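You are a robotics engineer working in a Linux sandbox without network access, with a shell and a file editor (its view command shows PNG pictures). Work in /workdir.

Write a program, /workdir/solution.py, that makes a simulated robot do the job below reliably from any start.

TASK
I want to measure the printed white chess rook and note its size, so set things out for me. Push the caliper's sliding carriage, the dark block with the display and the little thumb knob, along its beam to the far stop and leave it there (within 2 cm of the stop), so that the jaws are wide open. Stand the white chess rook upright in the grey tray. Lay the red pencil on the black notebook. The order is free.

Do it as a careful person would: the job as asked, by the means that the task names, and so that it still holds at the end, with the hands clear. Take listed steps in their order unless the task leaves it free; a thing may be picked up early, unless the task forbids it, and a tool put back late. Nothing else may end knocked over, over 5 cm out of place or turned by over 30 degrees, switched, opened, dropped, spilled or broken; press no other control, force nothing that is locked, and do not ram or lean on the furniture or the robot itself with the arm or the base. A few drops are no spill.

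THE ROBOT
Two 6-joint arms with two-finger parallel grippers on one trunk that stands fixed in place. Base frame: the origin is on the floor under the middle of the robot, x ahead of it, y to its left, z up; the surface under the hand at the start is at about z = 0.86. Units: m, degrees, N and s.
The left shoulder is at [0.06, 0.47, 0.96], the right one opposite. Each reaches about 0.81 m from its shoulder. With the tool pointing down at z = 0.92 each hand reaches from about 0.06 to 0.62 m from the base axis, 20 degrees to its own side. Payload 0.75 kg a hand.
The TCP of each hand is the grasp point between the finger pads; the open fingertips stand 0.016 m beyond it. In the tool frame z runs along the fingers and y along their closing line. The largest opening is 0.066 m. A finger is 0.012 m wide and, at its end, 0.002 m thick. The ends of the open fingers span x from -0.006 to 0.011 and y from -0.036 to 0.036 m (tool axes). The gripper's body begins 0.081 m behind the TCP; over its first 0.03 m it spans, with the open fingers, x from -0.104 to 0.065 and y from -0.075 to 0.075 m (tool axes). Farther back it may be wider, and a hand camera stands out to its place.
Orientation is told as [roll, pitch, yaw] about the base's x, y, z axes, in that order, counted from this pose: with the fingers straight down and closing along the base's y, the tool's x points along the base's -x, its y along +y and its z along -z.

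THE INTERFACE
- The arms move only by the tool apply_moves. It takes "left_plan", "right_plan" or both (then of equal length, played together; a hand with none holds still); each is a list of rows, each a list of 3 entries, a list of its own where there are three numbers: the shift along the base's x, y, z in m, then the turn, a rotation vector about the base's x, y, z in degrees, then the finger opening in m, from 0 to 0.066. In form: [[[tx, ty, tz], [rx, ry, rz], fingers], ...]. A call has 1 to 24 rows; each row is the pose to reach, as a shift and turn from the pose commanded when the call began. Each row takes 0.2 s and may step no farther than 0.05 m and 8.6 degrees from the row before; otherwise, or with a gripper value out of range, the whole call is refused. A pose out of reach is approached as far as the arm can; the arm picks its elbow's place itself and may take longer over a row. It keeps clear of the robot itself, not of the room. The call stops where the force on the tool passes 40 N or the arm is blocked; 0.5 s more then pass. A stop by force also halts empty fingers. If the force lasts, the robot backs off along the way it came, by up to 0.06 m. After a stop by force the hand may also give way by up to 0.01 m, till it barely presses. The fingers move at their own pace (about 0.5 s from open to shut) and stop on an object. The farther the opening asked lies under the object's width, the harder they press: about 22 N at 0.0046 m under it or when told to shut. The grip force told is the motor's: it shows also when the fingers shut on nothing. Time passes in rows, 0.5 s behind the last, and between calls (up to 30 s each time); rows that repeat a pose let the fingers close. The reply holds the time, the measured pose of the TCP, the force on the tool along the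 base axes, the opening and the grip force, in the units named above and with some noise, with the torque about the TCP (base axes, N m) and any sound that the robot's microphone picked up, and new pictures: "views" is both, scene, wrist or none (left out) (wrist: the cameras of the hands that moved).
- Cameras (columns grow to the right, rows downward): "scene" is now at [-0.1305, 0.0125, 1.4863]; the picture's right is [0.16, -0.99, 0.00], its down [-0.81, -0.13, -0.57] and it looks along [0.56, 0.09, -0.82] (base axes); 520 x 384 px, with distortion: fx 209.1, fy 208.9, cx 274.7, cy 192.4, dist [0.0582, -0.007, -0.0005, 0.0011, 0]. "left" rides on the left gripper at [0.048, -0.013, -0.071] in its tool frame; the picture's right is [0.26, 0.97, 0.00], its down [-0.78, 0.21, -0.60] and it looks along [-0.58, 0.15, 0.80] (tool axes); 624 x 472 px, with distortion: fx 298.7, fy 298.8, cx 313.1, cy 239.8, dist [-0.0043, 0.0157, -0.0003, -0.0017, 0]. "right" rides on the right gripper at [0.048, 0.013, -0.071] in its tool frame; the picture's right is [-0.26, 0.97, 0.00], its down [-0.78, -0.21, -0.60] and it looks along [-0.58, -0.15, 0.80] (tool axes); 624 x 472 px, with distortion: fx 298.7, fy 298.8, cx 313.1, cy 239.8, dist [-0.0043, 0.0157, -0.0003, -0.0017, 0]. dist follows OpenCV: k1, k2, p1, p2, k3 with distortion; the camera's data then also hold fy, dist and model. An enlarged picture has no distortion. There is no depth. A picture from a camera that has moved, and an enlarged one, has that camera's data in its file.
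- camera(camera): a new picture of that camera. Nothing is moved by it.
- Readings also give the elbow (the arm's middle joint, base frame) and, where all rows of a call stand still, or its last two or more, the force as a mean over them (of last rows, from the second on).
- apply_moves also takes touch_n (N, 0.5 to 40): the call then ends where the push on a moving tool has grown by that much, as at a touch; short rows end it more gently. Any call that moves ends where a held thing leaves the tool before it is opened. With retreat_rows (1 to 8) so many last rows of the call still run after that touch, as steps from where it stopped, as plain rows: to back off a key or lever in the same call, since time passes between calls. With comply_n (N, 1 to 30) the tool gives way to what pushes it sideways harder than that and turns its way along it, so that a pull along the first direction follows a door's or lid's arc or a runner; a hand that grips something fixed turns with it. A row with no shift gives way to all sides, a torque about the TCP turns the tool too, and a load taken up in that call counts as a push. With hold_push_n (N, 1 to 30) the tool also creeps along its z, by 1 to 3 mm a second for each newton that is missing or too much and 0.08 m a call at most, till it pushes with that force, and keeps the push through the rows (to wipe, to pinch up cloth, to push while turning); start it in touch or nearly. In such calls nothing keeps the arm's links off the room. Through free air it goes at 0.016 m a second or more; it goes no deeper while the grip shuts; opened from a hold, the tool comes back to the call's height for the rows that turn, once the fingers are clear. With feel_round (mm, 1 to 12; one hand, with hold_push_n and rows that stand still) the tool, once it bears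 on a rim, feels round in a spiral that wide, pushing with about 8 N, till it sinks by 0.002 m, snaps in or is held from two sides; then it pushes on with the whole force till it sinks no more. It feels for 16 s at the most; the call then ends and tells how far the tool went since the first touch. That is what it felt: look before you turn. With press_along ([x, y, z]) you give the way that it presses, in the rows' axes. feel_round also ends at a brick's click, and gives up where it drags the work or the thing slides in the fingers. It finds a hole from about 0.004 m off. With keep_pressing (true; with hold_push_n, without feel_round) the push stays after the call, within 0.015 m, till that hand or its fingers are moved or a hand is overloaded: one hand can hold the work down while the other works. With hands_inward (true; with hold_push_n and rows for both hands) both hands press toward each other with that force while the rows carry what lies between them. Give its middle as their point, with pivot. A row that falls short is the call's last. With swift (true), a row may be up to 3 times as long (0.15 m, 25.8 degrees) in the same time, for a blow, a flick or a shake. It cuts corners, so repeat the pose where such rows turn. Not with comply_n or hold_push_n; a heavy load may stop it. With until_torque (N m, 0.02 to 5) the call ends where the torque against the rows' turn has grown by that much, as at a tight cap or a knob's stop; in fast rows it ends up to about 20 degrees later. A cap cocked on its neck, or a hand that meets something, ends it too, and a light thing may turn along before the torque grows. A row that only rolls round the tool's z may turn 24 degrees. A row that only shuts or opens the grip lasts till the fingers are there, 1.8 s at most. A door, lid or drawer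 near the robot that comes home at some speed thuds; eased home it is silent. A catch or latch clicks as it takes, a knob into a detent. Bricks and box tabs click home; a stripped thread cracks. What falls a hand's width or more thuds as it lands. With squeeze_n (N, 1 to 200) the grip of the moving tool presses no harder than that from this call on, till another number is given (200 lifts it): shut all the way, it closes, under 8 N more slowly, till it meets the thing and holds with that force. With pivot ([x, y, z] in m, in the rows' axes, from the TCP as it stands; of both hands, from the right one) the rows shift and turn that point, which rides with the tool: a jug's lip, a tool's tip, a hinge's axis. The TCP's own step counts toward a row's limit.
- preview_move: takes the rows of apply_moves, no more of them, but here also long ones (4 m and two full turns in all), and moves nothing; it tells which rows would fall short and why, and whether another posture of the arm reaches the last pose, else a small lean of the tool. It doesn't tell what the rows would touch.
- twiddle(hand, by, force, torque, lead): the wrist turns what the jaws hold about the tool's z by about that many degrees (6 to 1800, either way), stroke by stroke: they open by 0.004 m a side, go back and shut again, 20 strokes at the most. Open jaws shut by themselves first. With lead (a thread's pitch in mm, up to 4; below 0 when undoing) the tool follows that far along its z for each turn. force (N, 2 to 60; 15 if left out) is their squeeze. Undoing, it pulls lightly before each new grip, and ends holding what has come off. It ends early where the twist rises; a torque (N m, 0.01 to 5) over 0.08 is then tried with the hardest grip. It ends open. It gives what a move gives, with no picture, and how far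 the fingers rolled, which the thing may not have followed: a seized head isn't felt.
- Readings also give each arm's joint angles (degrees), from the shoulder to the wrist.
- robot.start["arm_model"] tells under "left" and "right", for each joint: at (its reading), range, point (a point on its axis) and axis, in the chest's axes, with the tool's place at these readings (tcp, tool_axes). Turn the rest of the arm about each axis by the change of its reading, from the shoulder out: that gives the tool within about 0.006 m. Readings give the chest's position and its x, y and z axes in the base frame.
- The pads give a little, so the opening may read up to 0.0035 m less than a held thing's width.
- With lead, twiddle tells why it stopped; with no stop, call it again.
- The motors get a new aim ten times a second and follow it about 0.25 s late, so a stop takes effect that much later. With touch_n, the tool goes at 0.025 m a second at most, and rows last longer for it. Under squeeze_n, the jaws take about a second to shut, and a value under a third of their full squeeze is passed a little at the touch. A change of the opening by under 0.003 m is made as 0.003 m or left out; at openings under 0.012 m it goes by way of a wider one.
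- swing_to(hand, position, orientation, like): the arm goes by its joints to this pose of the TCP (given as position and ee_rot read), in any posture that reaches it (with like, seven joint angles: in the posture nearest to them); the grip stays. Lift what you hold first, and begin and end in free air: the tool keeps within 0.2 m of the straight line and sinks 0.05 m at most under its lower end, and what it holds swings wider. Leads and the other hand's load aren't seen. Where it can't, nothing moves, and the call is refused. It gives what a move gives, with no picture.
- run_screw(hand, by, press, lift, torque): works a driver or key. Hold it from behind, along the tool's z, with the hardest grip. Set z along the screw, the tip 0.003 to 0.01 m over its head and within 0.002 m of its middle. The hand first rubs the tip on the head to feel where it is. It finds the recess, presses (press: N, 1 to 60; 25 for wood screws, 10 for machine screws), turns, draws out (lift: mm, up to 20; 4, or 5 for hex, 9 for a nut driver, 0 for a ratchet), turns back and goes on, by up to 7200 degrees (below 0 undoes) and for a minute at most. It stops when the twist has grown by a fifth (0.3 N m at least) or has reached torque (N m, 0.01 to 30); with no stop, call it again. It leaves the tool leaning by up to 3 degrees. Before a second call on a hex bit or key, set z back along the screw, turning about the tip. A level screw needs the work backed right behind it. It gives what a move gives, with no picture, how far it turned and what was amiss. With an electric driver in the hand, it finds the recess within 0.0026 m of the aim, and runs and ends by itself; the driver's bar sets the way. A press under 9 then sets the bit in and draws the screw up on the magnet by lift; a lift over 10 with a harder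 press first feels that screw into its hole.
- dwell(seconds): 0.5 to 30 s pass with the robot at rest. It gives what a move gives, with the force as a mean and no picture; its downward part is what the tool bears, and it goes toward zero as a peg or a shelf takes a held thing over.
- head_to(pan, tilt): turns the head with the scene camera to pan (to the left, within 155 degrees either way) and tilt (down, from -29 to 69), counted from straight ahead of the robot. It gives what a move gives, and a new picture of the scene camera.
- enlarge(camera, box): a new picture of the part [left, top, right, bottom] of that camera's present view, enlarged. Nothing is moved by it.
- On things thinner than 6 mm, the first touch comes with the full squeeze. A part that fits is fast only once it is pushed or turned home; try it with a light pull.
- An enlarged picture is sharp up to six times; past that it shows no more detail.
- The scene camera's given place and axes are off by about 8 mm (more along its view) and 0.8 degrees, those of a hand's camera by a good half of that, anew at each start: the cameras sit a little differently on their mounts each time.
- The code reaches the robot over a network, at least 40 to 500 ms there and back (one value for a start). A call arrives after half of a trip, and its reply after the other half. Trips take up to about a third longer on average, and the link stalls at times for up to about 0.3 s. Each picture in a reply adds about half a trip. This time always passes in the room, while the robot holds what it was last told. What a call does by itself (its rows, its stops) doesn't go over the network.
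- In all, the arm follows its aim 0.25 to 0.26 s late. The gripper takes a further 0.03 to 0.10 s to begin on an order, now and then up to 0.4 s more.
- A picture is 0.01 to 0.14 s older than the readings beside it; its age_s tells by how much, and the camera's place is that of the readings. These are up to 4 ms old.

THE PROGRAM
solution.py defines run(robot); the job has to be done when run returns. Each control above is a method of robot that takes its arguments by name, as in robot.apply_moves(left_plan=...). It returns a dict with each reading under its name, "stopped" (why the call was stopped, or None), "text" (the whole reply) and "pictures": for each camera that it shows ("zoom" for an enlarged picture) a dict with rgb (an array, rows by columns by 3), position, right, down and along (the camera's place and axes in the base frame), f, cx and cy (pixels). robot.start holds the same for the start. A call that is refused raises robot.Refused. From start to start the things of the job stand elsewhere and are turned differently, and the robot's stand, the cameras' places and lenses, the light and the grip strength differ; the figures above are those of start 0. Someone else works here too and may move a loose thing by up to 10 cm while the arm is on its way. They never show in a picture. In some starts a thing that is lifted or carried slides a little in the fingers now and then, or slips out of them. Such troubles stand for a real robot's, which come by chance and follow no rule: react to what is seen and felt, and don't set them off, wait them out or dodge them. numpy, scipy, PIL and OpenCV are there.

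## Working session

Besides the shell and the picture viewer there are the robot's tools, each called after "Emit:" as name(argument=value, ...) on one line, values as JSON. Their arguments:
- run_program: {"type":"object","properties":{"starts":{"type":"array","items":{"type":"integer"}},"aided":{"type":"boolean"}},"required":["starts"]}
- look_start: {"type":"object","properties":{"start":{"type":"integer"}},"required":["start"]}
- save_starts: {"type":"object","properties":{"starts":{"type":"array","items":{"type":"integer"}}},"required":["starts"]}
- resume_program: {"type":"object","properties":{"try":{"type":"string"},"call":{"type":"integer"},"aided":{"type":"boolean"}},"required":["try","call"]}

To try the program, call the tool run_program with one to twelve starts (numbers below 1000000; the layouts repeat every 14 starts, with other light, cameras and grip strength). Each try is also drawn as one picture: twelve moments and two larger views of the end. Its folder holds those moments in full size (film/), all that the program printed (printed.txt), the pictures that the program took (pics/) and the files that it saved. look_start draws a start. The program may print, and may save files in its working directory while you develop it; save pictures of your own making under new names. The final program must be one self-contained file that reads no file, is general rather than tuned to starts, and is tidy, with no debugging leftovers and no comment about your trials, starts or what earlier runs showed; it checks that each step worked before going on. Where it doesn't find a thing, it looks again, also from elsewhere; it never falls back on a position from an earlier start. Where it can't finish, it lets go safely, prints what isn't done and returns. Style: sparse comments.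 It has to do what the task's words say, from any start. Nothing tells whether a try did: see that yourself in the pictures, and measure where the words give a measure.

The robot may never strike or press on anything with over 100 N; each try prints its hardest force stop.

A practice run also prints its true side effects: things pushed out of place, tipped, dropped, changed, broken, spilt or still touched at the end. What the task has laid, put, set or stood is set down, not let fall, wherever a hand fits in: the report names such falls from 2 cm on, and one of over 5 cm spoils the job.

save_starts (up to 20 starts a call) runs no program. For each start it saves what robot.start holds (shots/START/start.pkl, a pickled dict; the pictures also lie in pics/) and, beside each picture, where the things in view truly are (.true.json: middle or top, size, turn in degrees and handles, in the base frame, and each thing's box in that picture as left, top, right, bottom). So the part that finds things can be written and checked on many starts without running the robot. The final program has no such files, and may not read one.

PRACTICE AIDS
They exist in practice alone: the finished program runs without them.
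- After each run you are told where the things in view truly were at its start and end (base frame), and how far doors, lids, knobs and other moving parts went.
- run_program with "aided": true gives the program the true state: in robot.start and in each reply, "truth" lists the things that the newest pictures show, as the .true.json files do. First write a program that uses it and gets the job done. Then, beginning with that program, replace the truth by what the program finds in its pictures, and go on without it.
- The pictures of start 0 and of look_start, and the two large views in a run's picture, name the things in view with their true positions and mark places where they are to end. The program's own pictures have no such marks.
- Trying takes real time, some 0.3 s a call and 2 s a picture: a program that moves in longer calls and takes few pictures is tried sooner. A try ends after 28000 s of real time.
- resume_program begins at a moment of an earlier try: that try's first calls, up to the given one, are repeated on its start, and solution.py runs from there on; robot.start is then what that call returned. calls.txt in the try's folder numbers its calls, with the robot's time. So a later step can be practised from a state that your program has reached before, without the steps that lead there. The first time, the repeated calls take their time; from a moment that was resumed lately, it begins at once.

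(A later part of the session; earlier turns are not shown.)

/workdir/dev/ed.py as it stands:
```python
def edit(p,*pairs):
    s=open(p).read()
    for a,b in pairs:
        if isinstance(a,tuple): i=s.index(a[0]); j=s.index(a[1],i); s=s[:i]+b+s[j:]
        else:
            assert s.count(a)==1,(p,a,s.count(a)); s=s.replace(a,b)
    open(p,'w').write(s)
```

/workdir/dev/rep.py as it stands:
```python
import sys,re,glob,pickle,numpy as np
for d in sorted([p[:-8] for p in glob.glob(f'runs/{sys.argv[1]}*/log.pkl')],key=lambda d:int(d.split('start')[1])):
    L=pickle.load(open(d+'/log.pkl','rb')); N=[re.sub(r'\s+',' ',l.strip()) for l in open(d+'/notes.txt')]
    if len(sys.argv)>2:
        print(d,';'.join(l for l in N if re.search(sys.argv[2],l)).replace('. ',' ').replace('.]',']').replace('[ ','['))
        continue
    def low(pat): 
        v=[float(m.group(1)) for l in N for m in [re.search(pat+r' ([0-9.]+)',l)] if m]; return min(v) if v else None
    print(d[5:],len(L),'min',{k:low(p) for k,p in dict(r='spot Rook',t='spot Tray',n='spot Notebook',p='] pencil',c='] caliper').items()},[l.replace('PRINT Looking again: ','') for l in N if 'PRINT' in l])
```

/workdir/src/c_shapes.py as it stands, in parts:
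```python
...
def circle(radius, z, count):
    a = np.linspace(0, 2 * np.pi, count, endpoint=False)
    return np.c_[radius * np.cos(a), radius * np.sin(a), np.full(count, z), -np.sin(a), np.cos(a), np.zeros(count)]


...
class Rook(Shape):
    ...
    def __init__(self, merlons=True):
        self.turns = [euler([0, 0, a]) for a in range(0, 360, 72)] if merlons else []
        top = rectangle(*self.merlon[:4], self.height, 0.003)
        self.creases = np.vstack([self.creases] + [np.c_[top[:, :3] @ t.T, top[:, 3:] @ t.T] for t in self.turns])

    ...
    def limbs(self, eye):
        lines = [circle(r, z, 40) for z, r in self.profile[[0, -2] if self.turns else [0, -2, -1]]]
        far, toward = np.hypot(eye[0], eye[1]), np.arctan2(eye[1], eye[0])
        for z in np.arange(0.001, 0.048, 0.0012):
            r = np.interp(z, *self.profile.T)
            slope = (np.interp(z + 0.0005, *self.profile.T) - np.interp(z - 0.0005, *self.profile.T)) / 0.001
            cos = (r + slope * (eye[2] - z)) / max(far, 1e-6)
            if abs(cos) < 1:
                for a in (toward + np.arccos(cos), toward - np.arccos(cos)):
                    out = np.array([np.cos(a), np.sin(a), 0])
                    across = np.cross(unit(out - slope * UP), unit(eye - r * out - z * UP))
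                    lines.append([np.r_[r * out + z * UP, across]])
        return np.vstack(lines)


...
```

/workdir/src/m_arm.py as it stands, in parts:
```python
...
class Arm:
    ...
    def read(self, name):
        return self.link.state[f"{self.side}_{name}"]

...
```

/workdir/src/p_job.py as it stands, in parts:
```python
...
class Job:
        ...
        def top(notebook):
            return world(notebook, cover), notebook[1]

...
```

```bash
cd /workdir && cat src/p_job.py; cat dev/build.sh; cat dev/tail.py; cat dev/end.py; cat dev/t29.py; cat dev/t30.py
```

```text
# ---------------------------------------------------------------- the job

class Job:
    TRIES = 8
    OUTLOOKS = [("left", 0.34, 0.12), ("right", 0.36, -0.16), ("left", 0.36, 0.38), ("right", 0.5, 0.02), ("left", 0.52, 0.1)]

    def __init__(self, robot):
        self.link = Link(robot)
        self.arms = {side: Arm(self.link, side) for side in SHOULDER}
        self.push, self.tried, self.dropped = 8, [], set()
        self.gazes = itertools.cycle([(6, 45), (11, 49), (2, 42)])

    def run(self):
        steps = {"the caliper's carriage is not at its far stop": (self.caliper_open, self.open_caliper),
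                 "the rook does not stand in the tray": (self.rook_in_tray, self.move_rook),
                 "the pencil does not lie on the notebook": (self.pencil_on_notebook, self.move_pencil)}
        tries = dict.fromkeys(steps, 0)
        while True:
            self.withdraw()
            bench = self.survey()
            undone = [name for name, (done, _) in steps.items() if not done(bench)]
            name = min(undone, key=tries.get, default=None)
            if name is None or tries[name] == self.TRIES:
                break
            tries[name] += 1
            try:
                steps[name][1](bench)
            except Trouble as trouble:
                print(f"Looking again: {trouble}.")
        print("Not done: " + "; ".join(undone) + "." if undone else "All done.")

    def withdraw(self):
        for arm in self.arms.values():
            for _ in range(3):
                try:
                    arm.park()
                    break
                except Trouble as trouble:
                    print(f"While withdrawing, {trouble}.")

    # ------------------------------------------------------------ looking

    def enlarge(self, camera, view, points):
        pixels = view.project(points)
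        low = np.clip(pixels.min(0), 0, view.size - 30)
        box = np.r_[low, np.clip(pixels.max(0), low + 29, view.size)]
        return self.link.call("enlarge", camera=camera, box=[int(v) for v in box])["pictures"]["zoom"]

    def zoom(self, camera, view, point):
        reach = np.linalg.norm(point - view.origin) * np.array([0.17, 0.125, 0]) @ view.axes.T
        close = View(self.enlarge(camera, view, [point - reach, point + reach]))
        close.origin = view.origin
        return Edges(close, unseen=0.4)

    def survey(self):
        """Finds all things with the head's camera, and what that misses with the hands' from above."""
        pan, tilt = next(self.gazes)
        scene = View(self.link.call("head_to", pan=pan, tilt=tilt)["pictures"]["scene"])
        cuts = np.linspace(Survey.LOW[1], Survey.HIGH[1], 4)
        view = mosaic([self.enlarge("scene", scene, list(itertools.product((Survey.LOW[0], Survey.HIGH[0]), span, [TABLE])))
                       for span in zip(cuts - 0.01, cuts[1:] + 0.01)])
        bench = Survey(Edges(view, view.rgb.max(-1) == 0, unseen=1.0), partial(self.zoom, "scene", scene))
        for side, x, y in self.OUTLOOKS:
            if bench.complete:
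                break
            arm = self.arms[side]
            try:
                arm.move(lookout(side, np.array([x, y, TABLE]), 0.4, PARK[side]))
                edges = arm.look(unseen=0.6)
                bench.search(edges, partial(self.zoom, side, edges.view))
            except Trouble as trouble:
                print(f"While looking round, {trouble}.")
            self.withdraw()
        return bench

    @staticmethod
    def caliper_open(bench):
        return bench.caliper is not None and bench.slid > Caliper.travel - 0.01

    def rook_in_tray(self, bench):
        if "rook" in self.dropped or not (bench.rook and bench.tray and stands(bench.rook)):
            return False
        return (np.abs(local(bench.tray, bench.rook[0])[:2]) < TRAY.half - 0.012).all()

    def pencil_on_notebook(self, bench):
        if "pencil" in self.dropped or not (bench.pencil and bench.notebook):
            return False
        ends = world(bench.pencil, np.array([[-1, 0, 0], [1, 0, 0]]) * PENCIL.half[0])
        return (np.abs(local(bench.notebook, ends)[:, :2]) < NOTEBOOK.half + 0.01).all()

    @staticmethod
    def need(**things):
        for name, place in things.items():
            if place is None:
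                raise Trouble(f"the {name} is not in sight")

    @staticmethod
    def seek(arm, name, point, distance, like, find):
        """Finds a thing with the hand's camera, from other sides if need be."""
        for more, turn in ((0.0, 0), (0.04, 45), (0.02, -45)):
            pose = lookout(arm.side, point, distance + more, like + [0, 0, 0, 0, abs(turn) / 3, turn])
            arm.move(shifted(arm.pose, max(0, TABLE + 0.12 - arm.pose[2]) * UP), pose)
            score, *found = find(0.07 + more)
            if score > 0.58:
                return found[0] if len(found) == 1 else found
        raise Trouble(f"the hand's camera doesn't find the {name}")

    @staticmethod
    def confirm(name, fit, least=0.55):
        if fit[0] < least:
            raise Trouble(f"the {name} is no longer where it was")
        return fit[1]

    # ------------------------------------------------------------ the caliper

    def open_caliper(self, bench):
        self.need(caliper=bench.caliper)
        side, pitch = plan_caliper(Room(bench, self.tried), bench.caliper)
        arm, place, slid = self.arms[side], bench.caliper, bench.slid

        def fit(radius, slides):
            edges = arm.look()
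            guesses = varied(place, edges.view.origin, np.linspace(-0.3, 0.3, 5) * radius, (-5, 0, 5))
            score, found, caliper = find_caliper(edges, guesses, slides, radius, arm.LEEWAY, 3.0)
            note("caliper", round(score, 2), round(caliper.slid, 4), ((found[0] - place[0]) * 1000).round())
            return score, (found, caliper.slid)

        place, slid = self.seek(arm, "caliper", world(place, [-0.04, 0, 0]), 0.22, carriage_pose(place, 0, pitch),
                                lambda radius: fit(radius, [slid]))
        if abs(wrap(yaw_of(place) - yaw_of(bench.caliper))) > 9:
            raise Trouble("the caliper has been turned")
        beam = yaw_of(bench.caliper) - yaw_of(place)  # the scene camera tells directions better than the wrist
        stroke_length = 0.0
        for _ in range(6):
            arm.opening = WIDE
            arm.settle(shifted(carriage_pose(place, 0, pitch), 0.04 * UP), 0.005, 0.12)
            before = slid
            place, slid = self.confirm("caliper", fit(0.04, np.linspace(slid, slid + stroke_length, 1 + int(stroke_length / 0.008))))
            if slid > Caliper.travel - 0.006:
                return
            slides = stroke_length > 0 and slid - before > 0.6 * min(stroke_length, Caliper.travel - before)
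            if stroke_length and not slides:
                self.push = min(self.push + 8, 30)
            stroke_length = min(Caliper.travel - slid + 0.006, 0.2 if slides else 0.025)
            self.slide(arm, carriage_pose(place, slid, pitch), stroke_length * heading(yaw_of(place) + beam))

    def slide(self, arm, start, shift):
        """Pushes the carriage along with the fingertips on its top, which also keeps the caliper in place."""
        arm.opening = PUSH_OPENING
        arm.move(shifted(start, 0.025 * UP), speed=0.12)
        arm.settle(shifted(start, 0.008 * UP), 0.003)
        arm.touch_down(start[2], 0.011)
        end = arm.pose[:3] + shift
        arm.press(self.push)
        for _ in range(4):
            rest = (end - arm.pose[:3]) * [1, 1, 0]
            if rest @ unit(shift) < 0.002:
                break
            rest *= min(1, 0.09 / np.linalg.norm(rest))
            arm.press(self.push, rest, int(np.linalg.norm(rest) / 0.004) + 1)
        arm.rise(0.03)

    # ------------------------------------------------------------ the rook

    def move_rook(self, bench):
        self.need(rook=bench.rook)
        room, floor = Room(bench, self.tried, but_rook=True), np.array([0, 0, TRAY.floor])
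        if not stands(bench.rook):
            return self.right_rook(room, bench.rook)
        self.need(tray=bench.tray)
        side, take, put = plan_rook(room, bench.rook[0] + ROOK.head, bench.tray[0] + floor + ROOK.head)
        lift = np.clip(room.tallest(way(side, take, backed(put, 0.065), 0.05), (0.03, 0.03)), TRAY.height, 0.065) + 0.018
        arm = self.arms[side]
        note("plan", side, take[4:].round(), put[5].round(), round(lift, 3))
        tray = self.seek(arm, "tray", bench.tray[0], 0.24, put,
                         lambda radius: arm.spot(TRAY, bench.tray, radius, range(-8, 9, 4)))
        rook = self.reach_rook(arm, ROOK, bench.rook, lambda place: rook_grip(world(place, ROOK.head), *take[4:]), ROOK_OPENING)
        gripped = relative(arm.frame, rook)

        def approach():
            self.tried.append((side, put))
            before = backed(rook_grip(world(tray, floor) + ROOK.head, *put[4:]), 0.065)
            before[2] = max(before[2], put[2] + 0.044)
            arm.move(np.r_[before[:2], max(before[2], arm.pose[2]), before[3:]], speed=0.12)
            arm.settle(before, 0.005, 0.06)
            held = find_held_rook(arm.look(unseen=0.6), arm.frame, gripped)
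            seen = self.confirm("tray", arm.spot(TRAY, tray, 0.035, held=(ROOK, held)), 0.45)
            return np.r_[world(seen, floor) - axes(put) @ held[0], put[3:]], 0.042

        self.carry(arm, "rook", ROOK.width(ROOK.head), ROOK_OPENING, lift, approach)

    def right_rook(self, room, rook):
        """Stands the fallen rook on a free spot, or first lays it so that a hand can."""
        lift = np.clip(room.tallest([np.r_[rook[0], 0, 0, 0]], (0.15, 0.15)), 0.02, 0.05) + 0.04
        side, grip, end = plan_righting(room, rook, lift)
        arm, point = self.arms[side], grip[0]
        note("plan", side, grip, side_grip(rook, *grip).round(2).tolist(), end.round(2).tolist())

        def take(seen):
            turn = euler([0, 0, np.clip(wrap(bearing(seen[1][:, 2]) - bearing(rook[1][:, 2])), -12, 12)]) @ rook[1]
            return side_grip((world(seen, point) - turn @ point, turn), *grip)

        self.reach_rook(arm, PLAIN_ROOK, rook, take, SIDE_OPENING)
        self.carry(arm, "rook", ROOK.width(point), SIDE_OPENING, lift, lambda: (end, max(0.03, arm.pose[2] - end[2])))

    def reach_rook(self, arm, shape, rook, grip, opening):
        """Brings the open fingers round the rook's head, looking on the way; gives its place."""
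        again = any(np.linalg.norm(old[:3] - grip(rook)[:3]) < 0.02 for _, old in self.tried)
        self.tried.append((arm.side, grip(rook)))
        turns = range(0, 72, 9) if shape is ROOK else range(-16, 17, 8)
        seen = self.seek(arm, "rook", world(rook, [0, 0, 0.03]), 0.18, grip(rook), partial(arm.spot, shape, rook, turns=turns))
        if np.linalg.norm((seen[0] - rook[0])[:2]) > 0.05 and not again:
            raise Trouble("the rook has moved")
        pose = grip(seen)
        arm.move(shifted(backed(pose, 0.07), max(0.015, TABLE + 0.1 - backed(pose, 0.07)[2]) * UP), speed=0.12)
        for distance, tolerance, radius in ((0.045, 0.004, 0.03), (0.0, 0.003, 0.015)):
            arm.settle(backed(grip(seen), distance), tolerance, 0.06, 4)
            seen = self.confirm("rook", arm.spot(shape, seen, radius, range(-12, 13, 6)), 0.5)
            arm.opening = opening
        arm.settle(grip(seen))
        return seen

    def carry(self, arm, name, width, opening, lift, approach):
        """Grips and lifts the thing and sets it down where `approach` says, or else back where it was."""
        home = arm.pose
        if not arm.grip(width):
            raise Trouble(f"the fingers missed the {name}")
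        for goal in (approach, approach, lambda: (home, lift)):
            try:
                arm.rise(max(0, home[2] + lift - arm.pose[2]))
                self.set_down(arm, *goal(), opening)
                return self.dropped.discard(name)
            except Trouble as trouble:
                if not arm.load:
                    self.dropped.add(name)
                    raise Trouble(f"the {name} has left the fingers") from None
                print(f"With the {name} in hand, {trouble}.")

    @staticmethod
    def set_down(arm, pose, height, opening):
        arm.move(shifted(pose, height * UP), speed=0.1)
        arm.settle(shifted(pose, 0.75 * height * UP), 0.004, 0.06)
        arm.settle(shifted(pose, 0.01 * UP), 0.004, 0.06, tries=3)
        if arm.pose[2] > pose[2] + 0.018:
            raise Trouble("something is in the way under it")
        arm.touch_down(pose[2], 0.018)
        note("release", arm.read("grip_width"))
        arm.ease()
        arm.fingers(opening)

    # ------------------------------------------------------------ the pencil

    def move_pencil(self, bench):
        self.need(pencil=bench.pencil, notebook=bench.notebook)
        room, pencil, cover = Room(bench, self.tried), bench.pencil, np.array([0, 0, NOTEBOOK.height])

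        def top(notebook):
            return world(notebook, cover), notebook[1]

        side, lean, flip, turn = plan_pencil(room, pencil, top(bench.notebook))
        course = way(side, pencil_grip(pencil, *lean, flip), pencil_grip(top(bench.notebook), *lean, turn), 0.05)
        lift = np.clip(room.tallest(course, PENCIL.half + 0.02), 0.02, 0.06) + 0.028
        arm = self.arms[side]
        note("plan", side, lean, flip, turn, round(lift, 3))

        def fit(radius, ends=True):
            edges = arm.look()
            score, found = find_pencil(edges, Grid(pencil[0] - radius - 0.1, pencil[0] + radius + 0.1, 0.0015), pencil[0][2])
            found = upright(found[0], yaw_of(pencil) + wrap(yaw_of(found) - yaw_of(pencil), 180), found[0][2])
            abreast = world(found, local(found, pencil[0]) * [1, 0, 0]), found[1]
            note("pencil", round(score, 2), ((found[0] - pencil[0]) * 1000).round())
            return score, (centre_pencil(edges, found) or found) if ends else abreast

        def grip(height=0.0):
            return shifted(pencil_grip(pencil, *lean, flip), height * UP)

        def follow(seen):
            if np.linalg.norm(seen[0] - pencil[0]) > 0.035 or abs(wrap(yaw_of(seen) - yaw_of(pencil))) > 12:
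                raise Trouble("the pencil has moved")
            return seen

        self.tried.append((side, grip()))
        notebook = self.seek(arm, "notebook", bench.notebook[0], 0.33, pencil_grip(bench.notebook, *lean, turn),
                             lambda radius: arm.spot(NOTEBOOK, bench.notebook, radius, range(-8, 9, 4)))
        notebook = arm.levelled(notebook)
        pencil = self.seek(arm, "pencil", pencil[0], 0.24, grip(), fit)
        end = world(pencil, np.sign(pencil[1][:, 0] @ axes(grip())[:, 0]) * PENCIL.paint[0] * np.array([1, 0, 0]))
        arm.move(facing(grip()[3:], end, 0.155, (-0.25, 0, 1)))
        pencil = follow(self.confirm("pencil", fit(0.02)))
        arm.opening = PENCIL_OPENING
        arm.move(grip(0.06), speed=0.1)
        arm.settle(grip(0.025), 0.004)
        pencil = follow(self.confirm("pencil", fit(0.02, ends=False)))
        arm.settle(grip(0.014))
        arm.touch_down(grip()[2], 0.018)
        held = PENCIL, relative(arm.frame, (pencil[0] + (arm.pose[2] - grip()[2]) * UP, pencil[1]))

        def approach():
            height = lift - NOTEBOOK.height
            arm.move(shifted(pencil_grip(top(notebook), *lean, turn), height * UP), speed=0.14)
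            seen = self.confirm("notebook", arm.spot(NOTEBOOK, notebook, 0.02, held=held), 0.4)
            return pencil_grip(top(((notebook[0] + seen[0]) / 2, seen[1])), *lean, turn), height

        self.carry(arm, "pencil", 0.0075, 0.02, lift, approach)


def run(robot):
    Job(robot).run()
#!/bin/bash
cd /workdir
if [ "$1" = dev ]; then cat src/*.py dev/tail.py $2 > solution.py; else cat src/*.py | grep -v '^ *note(' > solution.py; fi
python3 -m pyflakes solution.py 2>/dev/null; python3 -c "import ast;ast.parse(open('solution.py').read())" && wc -l solution.py


import pickle as _pickle
_LOG, _NOTES = [], []
def note(*a): _NOTES.append(f"[{len(_LOG)}] " + " ".join(str(x) for x in a))
_call = Link.call
def _logged(self, name, **kw):
    r = _call(self, name, **kw)
    _LOG.append((name, kw, r, self.state if r is not self.state else None))
    return r
Link.call = _logged
_print = print
def print(*a):
    _print(*a); note("PRINT", *a)
def run(robot):
    _LOG.append(("start", {}, robot.start, None))
    try:
        Job(robot).run()
    finally:
        open("notes.txt", "w").write("\n".join(_NOTES) + "\n")
        _pickle.dump(_LOG, open("log.pkl", "wb"))
import sys,glob,re; sys.path.insert(0,'/workdir/dev')
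from lib2 import *
# final placement errors from the last truth of aided runs
for d in sorted(sum(([p[:-8] for p in glob.glob(f'runs/{a}*/log.pkl')] for a in sys.argv[1:]),[]),key=lambda d:int(d.split('start')[1])):
    run=d[5:]; L=LOG(run); j=len(L)-1; T={n:truth(run,j,n) for n in('chess rook','parts tray','pencil','notebook')}
    def rel(a,b): return (local(upright(T[b]['centre'],T[b]['yaw']),np.array(T[a]['centre']))[:2]*1000).round().astype(int)
    N=[re.sub(r'\s+',' ',l.strip()) for l in open(d+'/notes.txt')]
    def low(pat): 
        v=[float(m.group(1)) for l in N for m in [re.search(pat+r' ([0-9.]+)',l)] if m]; return min(v) if v else None
    print(run[4:],len(L),'rook',rel('chess rook','parts tray'),T['chess rook']['tilt'],'pen',rel('pencil','notebook'),[low(p) for p in('spot Rook','spot Tray','spot Notebook','] pencil','] caliper')],[l.replace('PRINT ','').replace('Looking again: ','') for l in N if 'PRINT' in l and 'All done' not in l])
from lib2 import *
np.set_printoptions(suppress=True,linewidth=200)
for run,j in [a.split(':') for a in sys.argv[1:]]:
    j=int(j); t0=time.time(); S=Survey(*survey_at(run,j)); T=truth(run,j,'chess rook'); TT=truth(run,j,'parts tray'); print()
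    if not S.rook: print(run,j,'not found'); continue
    tt=upright(TT['centre'],TT['yaw']); flip=np.sign(tt[1][:,0]@S.tray[1][:,0])
    print(run,j,'tilt',round(tilt(S.rook[1])),T['tilt'],'rel',(local(S.tray,world(S.rook,[0,0,.024]))*1000).round(),(local(tt,np.array(T['centre']))*1000*[flip,flip,1]).round(),round(time.time()-t0))
    if stands(S.rook): continue
    room=Room(S,[],True); t0=time.time()
    try:
        side,grip,end=plan_righting(room,S.rook,.08); P=side_grip(S.rook,*grip)
        print(side,grip,P.round(2),end.round(2),'gap',TRAY.gap(local(S.tray,world((P[:3],axes(P)),gripper_points(SIDE_OPENING)[1]))).min().round(4),round(time.time()-t0))
    except Trouble as e: print(e)
from lib2 import *
ims=[]
for run,j,xy,tl in (('018_start57',45,(.436,.095),180),('018_start57',120,(.436,.095),180),('018_start57',200,(.436,.095),180),('018_start61',45,(.56,.25),78)):
    e,zoom=survey_at(run,j); xy=np.array(xy); close=zoom(np.r_[xy,TABLE+.02]); close.unseen=.4
    s,p=close.locate(PLAIN_ROOK,[ROOK.tilted(xy,y,tl) for y in (range(0,360,10) if tl<180 else [180])],.025,Survey.LEEWAY,3.0,6)
    ims.append(draw(close,PLAIN_ROOK,p,k=1.5,txt=f'{s:.2f} {tilt(p[1]):.0f}'))
mont('v/a.png',ims,4,380)
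```

View /workdir/v/a.png

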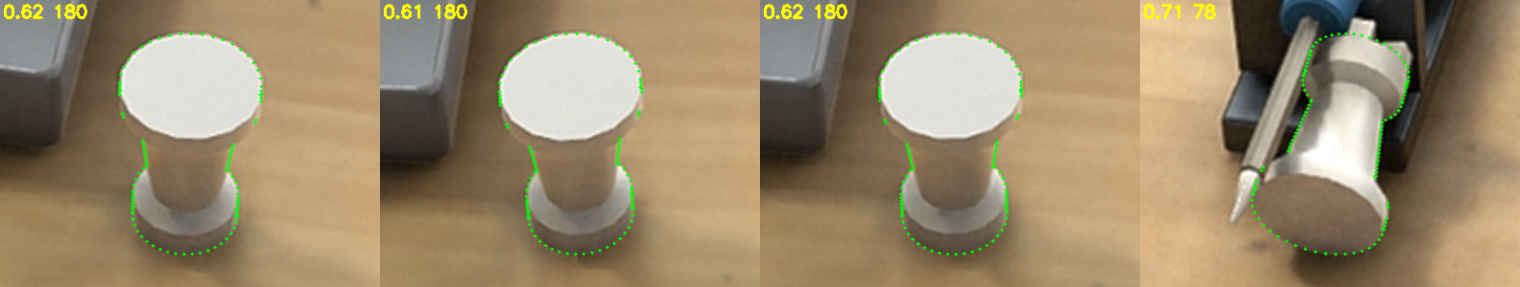

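```bash
cd /workdir && cat dev/ed.py && cat dev/lib2.py | head -80 && python3 - <<'E'
exec(open('dev/ed.py').read())
edit('src/c_shapes.py',
('''        self.creases = np.vstack([self.creases] + [np.c_[top[:, :3] @ t.T, top[:, 3:] @ t.T] for t in self.turns])''',
'''        foot = circle(self.profile[0, 1], 0, 40)
        self.creases = np.vstack([foot] + [np.c_[top[:, :3] @ t.T, top[:, 3:] @ t.T] for t in self.turns])'''),
('''self.profile[[0, -2] if self.turns else [0, -2, -1]]]''','''self.profile[[-2] if self.turns else [-2, -1]]]'''))
E
dev/build.sh dev; cd dev; cd ..; python3 dev/t29.py 018_start57:45 018_start61:45
```

```text
def edit(p,*pairs):
    s=open(p).read()
    for a,b in pairs:
        if isinstance(a,tuple): i=s.index(a[0]); j=s.index(a[1],i); s=s[:i]+b+s[j:]
        else:
            assert s.count(a)==1,(p,a,s.count(a)); s=s.replace(a,b)
    open(p,'w').write(s)
from lib import *
import functools
@functools.lru_cache(3)
def LOG(run): return pickle.load(open(f'/workdir/runs/{run}/log.pkl','rb'))
class FakeLink:
    def __init__(s,state): s.state=state; s.reply=None
    def call(s,name,**kw): return s.reply
def arm_at(run,j):
    L=LOG(run); name,kw,r,st=L[j]; assert name=='camera',name
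    link=FakeLink(L[0][2]); link.reply=L[0][2]; arm=Arm(link,kw['camera']); link.state=st; link.reply=r
    return arm
def truth(run,j,name):
    L=LOG(run)
    for i in list(range(j,-1,-1))+list(range(j,len(L))):
        for t in L[i][2].get('truth',[]):
            if t['name']==name and 'centre' in t: return t
def survey_at(run,j):
    L=LOG(run)
    while L[j][0]!='head_to': j-=1
    view=mosaic([L[j+k][2]['pictures']['zoom'] for k in (1,2,3)])
    def zoom(p):
        zs=[]; k=j+4
        while k<len(L) and L[k][0]=='enlarge': zs.append(View(L[k][2]['pictures']['zoom'])); k+=1
        zs=[z for z in zs if z.contains(z.project(p),60)]
        return Edges(zs[0] if zs else view)
    return Edges(view, view.rgb.max(-1) == 0, unseen=1.0), zoom
1440 solution.py
N 0.43 0.78 T 0.76 0.82 Caliper [(0.79, 0.75), (0.54, 0.26), (0.51, 0.65)] Pencil 0.86 Rook 0.44 0.42 Rook 0.33 0.28 Rook 0.32 0.26 Rook 0.32 0.26 Fallen 95.3 0.95 0.45 [ 0.319 -0.241] Fallen 180 0.95 0.19 [ 0.319 -0.241] Fallen 95.3 0.74 0.49 [0.436 0.095] Fallen 180 0.74 0.68 [0.436 0.095] Fallen 64 0.74 0.47 [0.436 0.095] Fallen 127 0.74 0.57 [0.436 0.095] Fallen 95.3 0.72 0.37 [0.577 0.485] Fallen 180 0.72 0.33 [0.577 0.485] Fallen 95.3 0.71 0.54 [0.661 0.488] Fallen 180 0.71 0.2 [0.661 0.488] Fallen 95.3 0.56 0.17 [0.361 0.413] Fallen 180 0.56 0.14 [0.361 0.413] 
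018_start57 45 tilt 180 180 rel [-81. -82.  30.] [-74. -79.  24.] 15
righting 5.8 left (array([0.   , 0.   , 0.026]), -140, 0, np.float64(0.0)) [  0.4    0.09   0.89  -0.28  39.97 179.77] [   0.34    0.2     0.88    0.    -44.7  -120.  ] gap 0.0126 4
N 1.05 0.9 T 0.71 0.89 Caliper [(0.76, 0.74), (0.61, 0.48), (0.56, 0.43)] Pencil 0.83 Rook 0.48 0.42 Rook 0.38 0.32 Rook 0.37 0.33 Rook 0.31 0.29 Fallen 95.3 0.91 0.45 [ 0.331 -0.241] Fallen 180 0.91 0.18 [ 0.331 -0.241] Fallen 95.3 0.73 0.51 [0.649 0.473] Fallen 180 0.73 0.24 [0.649 0.473] Fallen 95.3 0.72 0.5 [0.565 0.227] Fallen 180 0.72 0.29 [0.565 0.227] Fallen 95.3 0.68 0.39 [0.574 0.467] Fallen 180 0.68 0.35 [0.574 0.467] Fallen 95.3 0.63 0.32 [0.364 0.431] Fallen 180 0.63 0.06 [0.364 0.431] 
018_start61 45 not found
```

```bash
cd /workdir && dev/build.sh dev && cp solution.py dev/sol_019.py
```

```text
1440 solution.py
```

Emit:
run_program(starts=[58,63,64,65,69,76], aided=true)

```text
start 58: the program ran to its end; ended at 218 s after 119 calls; force stops 0; side effects: none; picture: runs/019_start58/film.png
truly, at the start (base frame, m): caliper slider middle [0.373, -0.259, 0.868], slid to 0.0 (shut 0.0, open 0.12); chess rook middle [0.519, -0.071, 0.884], turned -147.0 degrees; parts tray top [0.636, 0.074, 0.864], turned 158.0 degrees; pencil middle [0.429, 0.05, 0.864], turned 76.0 degrees; notebook middle [0.408, 0.282, 0.866], turned 114.0 degrees; caliper middle [0.39, -0.195, 0.862], turned 90.0 degrees; corner bracket middle [0.565, -0.18, 0.88], turned 106.0 degrees; chess pawn middle [0.615, -0.135, 0.882], turned -55.0 degrees; bearing drawer middle [0.444, -0.105, 0.715], slid to 0.0 (shut 0.0, open 0.336); tinned lamp board middle [0.615, -0.25, 0.866], turned -86.0 degrees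; pasted sensor board middle [0.615, -0.35, 0.866], turned -96.0 degrees; parts tray middle [0.636, 0.074, 0.874], turned 158.0 degrees; soldering iron middle [0.641, 0.2, 0.899], turned -90.0 degrees
truly, at the end (base frame, m): caliper slider middle [0.375, -0.134, 0.868], slid to 0.12 (shut 0.0, open 0.12); chess rook middle [0.634, 0.072, 0.888], turned -131.0 degrees; parts tray top [0.636, 0.074, 0.864], turned 158.0 degrees; pencil middle [0.398, 0.279, 0.877], turned 177.0 degrees; notebook middle [0.408, 0.282, 0.866], turned 114.0 degrees; mug middle [0.4, -0.682, 0.907], turned 90.0 degrees
truly, parts that move: caliper slider slides from 0 (shut) to 120 (open) mm: 0 at the start, 0 to 120 on the way, 120 at the end; bearing drawer slides from 0 (shut) to 336 (open) mm: 0 at the start, 0 to 0 on the way, 0 at the end; reflow plate power switch turns from 0 (shut) to 44 (open) degrees: -0 at the start, -0 to -0 on the way, -0 at the end; pulley drawer slides from 0 (shut) to 336 (open) mm: 0 at the start, 0 to 0 on the way, 0 at the end; nozzle drawer slides from 0 (shut) to 336 (open) mm: 0 at the start, 0 to 0 on the way, 0 at the end; soldering station heat dial turns from 0 (shut) to 120 (open) degrees: 0 at the start, 0 to 0 on the way, 0 at the end; soldering station power switch turns from 0 (shut) to 44 (open) degrees: -0 at the start, -0 to -0 on the way, -0 at the end; hand tool drawer slides from 0 (shut) to 336 (open) mm: 0 at the start, 0 to 0 on the way, 0 at the end
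All done.

start 63: the program ran to its end; ended at 222 s after 123 calls; force stops 0; side effects: none; picture: runs/019_start63/film.png
truly, at the start (base frame, m): caliper slider middle [0.323, -0.209, 0.868], slid to 0.0 (shut 0.0, open 0.12); chess rook middle [0.448, 0.082, 0.884], turned -80.0 degrees; parts tray top [0.59, 0.1, 0.864], turned -179.0 degrees; pencil middle [0.436, 0.175, 0.864], turned -172.0 degrees; notebook middle [0.363, 0.409, 0.866], turned 90.0 degrees; caliper middle [0.34, -0.145, 0.862], turned 90.0 degrees; corner bracket middle [0.515, -0.13, 0.88], turned 106.0 degrees; chess pawn middle [0.565, -0.085, 0.882], turned -55.0 degrees; bearing drawer middle [0.394, -0.055, 0.715], slid to 0.0 (shut 0.0, open 0.336); tinned lamp board middle [0.565, -0.2, 0.866], turned -86.0 degrees; parts tray middle [0.59, 0.1, 0.874], turned -179.0 degrees; pasted sensor board middle [0.565, -0.3, 0.866], turned -96.0 degrees; soldering iron middle [0.591, 0.25, 0.899], turned -90.0 degrees; kit cup middle [0.545, 0.42, 0.888], turned 90.0 degrees; soldering iron rest middle [0.625, 0.25, 0.883], turned -90.0 degrees
truly, at the end (base frame, m): caliper slider middle [0.324, -0.085, 0.868], slid to 0.12 (shut 0.0, open 0.12); chess rook middle [0.588, 0.098, 0.888], turned -79.0 degrees; parts tray top [0.59, 0.1, 0.864], turned -179.0 degrees; pencil middle [0.367, 0.406, 0.877], turned 155.0 degrees; notebook middle [0.362, 0.407, 0.866], turned 90.0 degrees; mug middle [0.35, -0.632, 0.907], turned 90.0 degrees; screw cup middle [0.545, 0.63, 0.89], turned 90.0 degrees; nut cup middle [0.545, 0.53, 0.89], turned 90.0 degrees
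truly, parts that move: caliper slider slides from 0 (shut) to 120 (open) mm: 0 at the start, 0 to 120 on the way, 120 at the end; bearing drawer slides from 0 (shut) to 336 (open) mm: 0 at the start, 0 to 0 on the way, 0 at the end; reflow plate power switch turns from 0 (shut) to 44 (open) degrees: -0 at the start, -0 to -0 on the way, -0 at the end; pulley drawer slides from 0 (shut) to 336 (open) mm: 0 at the start, 0 to 0 on the way, 0 at the end; soldering station heat dial turns from 0 (shut) to 120 (open) degrees: 0 at the start, 0 to 0 on the way, 0 at the end; soldering station power switch turns from 0 (shut) to 44 (open) degrees: -0 at the start, -0 to -0 on the way, -0 at the end; hand tool drawer slides from 0 (shut) to 336 (open) mm: 0 at the start, 0 to 0 on the way, 0 at the end
All done.

start 64: the program ran to its end; ended at 237 s after 126 calls; force stops 0; side effects: none; picture: runs/019_start64/film.png
truly, at the start (base frame, m): caliper slider middle [0.323, -0.309, 0.868], slid to 0.0 (shut 0.0, open 0.12); chess rook middle [0.457, -0.238, 0.884], turned 104.0 degrees; parts tray top [0.594, 0.004, 0.864], turned -44.0 degrees; pencil middle [0.439, 0.011, 0.864], turned 113.0 degrees; notebook middle [0.34, 0.382, 0.866], turned -135.0 degrees; caliper middle [0.34, -0.245, 0.862], turned 90.0 degrees; corner bracket middle [0.515, -0.23, 0.88], turned 106.0 degrees; chess pawn middle [0.565, -0.185, 0.882], turned -55.0 degrees; parts tray middle [0.594, 0.004, 0.874], turned -44.0 degrees; soldering iron middle [0.591, 0.15, 0.899], turned -90.0 degrees; kit cup middle [0.545, 0.32, 0.888], turned 90.0 degrees; bearing drawer middle [0.394, -0.155, 0.715], slid to 0.0 (shut 0.0, open 0.336); soldering iron rest middle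 [0.625, 0.15, 0.883], turned -90.0 degrees; tinned lamp board middle [0.565, -0.3, 0.866], turned -86.0 degrees; hand tool drawer middle [0.394, 0.335, 0.715], slid to 0.0 (shut 0.0, open 0.336)
truly, at the end (base frame, m): caliper slider middle [0.326, -0.182, 0.868], slid to 0.12 (shut 0.0, open 0.12); chess rook middle [0.596, 0.006, 0.888], turned 164.0 degrees; parts tray top [0.594, 0.004, 0.864], turned -44.0 degrees; pencil middle [0.345, 0.382, 0.877], turned 161.0 degrees; notebook middle [0.34, 0.382, 0.866], turned -135.0 degrees; mug middle [0.35, -0.732, 0.907], turned 90.0 degrees; screw cup middle [0.545, 0.53, 0.89], turned 90.0 degrees
truly, parts that move: caliper slider slides from 0 (shut) to 120 (open) mm: 0 at the start, 0 to 120 on the way, 120 at the end; bearing drawer slides from 0 (shut) to 336 (open) mm: 0 at the start, 0 to 0 on the way, 0 at the end; hand tool drawer slides from 0 (shut) to 336 (open) mm: 0 at the start, 0 to 0 on the way, 0 at the end; reflow plate power switch turns from 0 (shut) to 44 (open) degrees: -0 at the start, -0 to -0 on the way, -0 at the end; pulley drawer slides from 0 (shut) to 336 (open) mm: 0 at the start, 0 to 0 on the way, 0 at the end; soldering station heat dial turns from 0 (shut) to 120 (open) degrees: 0 at the start, 0 to 0 on the way, 0 at the end; soldering station power switch turns from 0 (shut) to 44 (open) degrees: -0 at the start, -0 to -0 on the way, -0 at the end
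All done.

start 65: the program ran to its end; ended at 265 s after 123 calls; force stops 0; side effects: none; picture: runs/019_start65/film.png
truly, at the start (base frame, m): caliper slider middle [0.323, -0.209, 0.868], slid to 0.0 (shut 0.0, open 0.12); chess rook middle [0.48, -0.058, 0.884], turned 166.0 degrees; parts tray top [0.565, 0.121, 0.864], turned 86.0 degrees; pencil middle [0.301, 0.112, 0.864], turned 74.0 degrees; notebook middle [0.319, 0.328, 0.866], turned 105.0 degrees; caliper middle [0.34, -0.145, 0.862], turned 90.0 degrees; parts tray middle [0.565, 0.121, 0.874], turned 86.0 degrees; soldering iron middle [0.591, 0.25, 0.899], turned -90.0 degrees; soldering iron rest middle [0.625, 0.25, 0.883], turned -90.0 degrees; kit cup middle [0.545, 0.42, 0.888], turned 90.0 degrees; corner bracket middle [0.515, -0.13, 0.88], turned 106.0 degrees; chess pawn middle [0.565, -0.085, 0.882], turned -55.0 degrees; bearing drawer middle [0.394, -0.055, 0.715], slid to 0.0 (shut 0.0, open 0.336); tinned lamp board middle [0.565, -0.2, 0.866], turned -86.0 degrees; nut cup middle [0.545, 0.53, 0.89], turned 90.0 degrees; soldering station power switch middle [0.717, 0.057, 0.913], turned to -0.0 degrees (shut 0.0, open 44.0)
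truly, at the end (base frame, m): caliper slider middle [0.325, -0.085, 0.868], slid to 0.12 (shut 0.0, open 0.12); chess rook middle [0.565, 0.12, 0.888], turned -179.0 degrees; parts tray top [0.565, 0.121, 0.864], turned 85.0 degrees; pencil middle [0.302, 0.328, 0.877], turned 168.0 degrees; notebook middle [0.319, 0.328, 0.866], turned 105.0 degrees; mug middle [0.35, -0.632, 0.907], turned 90.0 degrees; screw cup middle [0.545, 0.63, 0.89], turned 90.0 degrees
truly, parts that move: caliper slider slides from 0 (shut) to 120 (open) mm: 0 at the start, 0 to 120 on the way, 120 at the end; bearing drawer slides from 0 (shut) to 336 (open) mm: 0 at the start, 0 to 0 on the way, 0 at the end; soldering station power switch turns from 0 (shut) to 44 (open) degrees: -0 at the start, -0 to -0 on the way, -0 at the end; reflow plate power switch turns from 0 (shut) to 44 (open) degrees: -0 at the start, -0 to -0 on the way, -0 at the end; pulley drawer slides from 0 (shut) to 336 (open) mm: 0 at the start, 0 to 0 on the way, 0 at the end; soldering station heat dial turns from 0 (shut) to 120 (open) degrees: 0 at the start, 0 to 0 on the way, 0 at the end; hand tool drawer slides from 0 (shut) to 336 (open) mm: 0 at the start, 0 to 0 on the way, 0 at the end
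All done.

start 69: the program ran to its end; ended at 231 s after 114 calls; force stops 0; side effects: none; picture: runs/019_start69/film.png
truly, at the start (base frame, m): caliper slider middle [0.323, -0.209, 0.868], slid to 0.0 (shut 0.0, open 0.12); chess rook middle [0.534, -0.009, 0.884], turned 137.0 degrees; parts tray top [0.629, 0.144, 0.864], turned 88.0 degrees; pencil middle [0.263, 0.072, 0.864], turned 85.0 degrees; notebook middle [0.377, 0.368, 0.866], turned -86.0 degrees; caliper middle [0.34, -0.145, 0.862], turned 90.0 degrees; corner bracket middle [0.515, -0.13, 0.88], turned 106.0 degrees; chess pawn middle [0.565, -0.085, 0.882], turned -55.0 degrees; bearing drawer middle [0.394, -0.055, 0.715], slid to 0.0 (shut 0.0, open 0.336); tinned lamp board middle [0.565, -0.2, 0.866], turned -86.0 degrees; soldering iron middle [0.591, 0.25, 0.899], turned -90.0 degrees; kit cup middle [0.545, 0.42, 0.888], turned 90.0 degrees; soldering iron rest middle [0.625, 0.25, 0.883], turned -90.0 degrees; parts tray middle [0.629, 0.144, 0.874], turned 88.0 degrees; pasted sensor board middle [0.565, -0.3, 0.866], turned -96.0 degrees
truly, at the end (base frame, m): caliper slider middle [0.325, -0.084, 0.868], slid to 0.12 (shut 0.0, open 0.12); chess rook middle [0.634, 0.143, 0.888], turned -168.0 degrees; parts tray top [0.629, 0.144, 0.864], turned 88.0 degrees; pencil middle [0.373, 0.366, 0.877], turned 158.0 degrees; notebook middle [0.377, 0.368, 0.866], turned -86.0 degrees; mug middle [0.35, -0.632, 0.907], turned 90.0 degrees; screw cup middle [0.545, 0.63, 0.89], turned 90.0 degrees; nut cup middle [0.545, 0.53, 0.89], turned 90.0 degrees
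truly, parts that move: caliper slider slides from 0 (shut) to 120 (open) mm: 0 at the start, 0 to 120 on the way, 120 at the end; bearing drawer slides from 0 (shut) to 336 (open) mm: 0 at the start, 0 to 0 on the way, 0 at the end; reflow plate power switch turns from 0 (shut) to 44 (open) degrees: -0 at the start, -0 to -0 on the way, -0 at the end; pulley drawer slides from 0 (shut) to 336 (open) mm: 0 at the start, 0 to 0 on the way, 0 at the end; soldering station heat dial turns from 0 (shut) to 120 (open) degrees: 0 at the start, 0 to 0 on the way, 0 at the end; soldering station power switch turns from 0 (shut) to 44 (open) degrees: -0 at the start, -0 to -0 on the way, -0 at the end; hand tool drawer slides from 0 (shut) to 336 (open) mm: 0 at the start, 0 to 0 on the way, 0 at the end
All done.

start 76: the program ran to its end; ended at 237 s after 124 calls; force stops 0; side effects: none; picture: runs/019_start76/film.png
truly, at the start (base frame, m): caliper slider middle [0.323, -0.159, 0.868], slid to 0.0 (shut 0.0, open 0.12); chess rook middle [0.434, -0.019, 0.884], turned -172.0 degrees; parts tray top [0.46, 0.059, 0.864], turned 0.0 degrees; pencil middle [0.39, 0.168, 0.864], turned -16.0 degrees; notebook middle [0.332, 0.362, 0.866], turned -66.0 degrees; caliper middle [0.34, -0.095, 0.862], turned 90.0 degrees; parts tray middle [0.46, 0.059, 0.874], turned 0.0 degrees; corner bracket middle [0.515, -0.08, 0.88], turned 106.0 degrees; chess pawn middle [0.565, -0.035, 0.882], turned -55.0 degrees; tinned lamp board middle [0.565, -0.15, 0.866], turned -86.0 degrees; bearing drawer middle [0.394, -0.005, 0.715], slid to 0.0 (shut 0.0, open 0.336); pasted sensor board middle [0.565, -0.25, 0.866], turned -96.0 degrees; soldering iron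 middle [0.591, 0.3, 0.899], turned -90.0 degrees; soldering iron rest middle [0.625, 0.3, 0.883], turned -90.0 degrees; orange case lid middle [0.565, -0.35, 0.871], turned -96.0 degrees; kit cup middle [0.545, 0.47, 0.888], turned 90.0 degrees
truly, at the end (base frame, m): caliper slider middle [0.324, -0.035, 0.868], slid to 0.12 (shut 0.0, open 0.12); chess rook middle [0.459, 0.054, 0.888], turned -175.0 degrees; parts tray top [0.46, 0.059, 0.864], turned 0.0 degrees; pencil middle [0.327, 0.362, 0.877], turned -2.0 degrees; notebook middle [0.332, 0.36, 0.866], turned -66.0 degrees; mug middle [0.35, -0.582, 0.907], turned 90.0 degrees; nut cup middle [0.545, 0.58, 0.89], turned 90.0 degrees; screw cup middle [0.545, 0.68, 0.89], turned 90.0 degrees
truly, parts that move: caliper slider slides from 0 (shut) to 120 (open) mm: 0 at the start, 0 to 120 on the way, 120 at the end; bearing drawer slides from 0 (shut) to 336 (open) mm: 0 at the start, 0 to 0 on the way, 0 at the end; reflow plate power switch turns from 0 (shut) to 44 (open) degrees: -0 at the start, -0 to -0 on the way, -0 at the end; pulley drawer slides from 0 (shut) to 336 (open) mm: 0 at the start, 0 to 0 on the way, 0 at the end; soldering station heat dial turns from 0 (shut) to 120 (open) degrees: 0 at the start, 0 to 0 on the way, 0 at the end; soldering station power switch turns from 0 (shut) to 44 (open) degrees: -0 at the start, -0 to -0 on the way, -0 at the end; hand tool drawer slides from 0 (shut) to 336 (open) mm: 0 at the start, 0 to 0 on the way, 0 at the end
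All done.
```

```bash
cd /workdir && python3 dev/end.py 019; python3 dev/rep.py 019 'plan|held' | cut -c1-400
```

```text
start58 120 rook [1 3] 0 pen [ 1 10] [0.67, 0.66, 0.58, 0.87, 0.76] []
start63 124 rook [2 2] 0 pen [-1 -5] [0.73, 0.72, 0.64, 0.78, 0.74] []
start64 127 rook [0 3] 0 pen [-4  4] [0.74, 0.64, 0.64, 0.76, 0.76] []
start65 124 rook [-1  0] 0 pen [ 4 16] [0.74, 0.72, 0.59, 0.83, 0.74] []
start69 115 rook [-1 -5] 0 pen [ 2 -4] [0.79, 0.73, 0.53, 0.8, 0.76] []
start76 125 rook [-1 -5] 0 pen [-4 -4] [0.71, 0.76, 0.54, 0.83, 0.78] []
runs/019_start58 [52] plan left [-45 -50] -35.0 0.058;[67] held 0.62 [0 1 -0] 7;[83] plan left (0, 0) 180 -25 0.048
runs/019_start63 [50] plan left [-30 -35] -35.0 0.058;[71] held 0.63 [1 -0 0] 7;[87] plan left (0, 0) 180 -25 0.088
runs/019_start64 [52] plan right [-45 -19] 42.0 0.083;[68] held 0.61 [-1 0 1] 1;[85] plan left (0, -10) 180 205 0.048
runs/019_start65 [51] plan left [-40 -52] -36.0 0.058;[70] held 0.62 [-2 -0 1] 4;[86] plan left (0, 0) 180 -25 0.048
runs/019_start69 [49] plan left [-45 -46] 10.0 0.062;[65] held 0.61 [0 -1 0] 3;[80] plan left (0, 0) 180 -25 0.048
runs/019_start76 [50] plan left [-30 -42] -46.0 0.054;[75] held 0.54 [0 0 1] 5;[91] plan left (0, 0) 180 -25 0.052
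```

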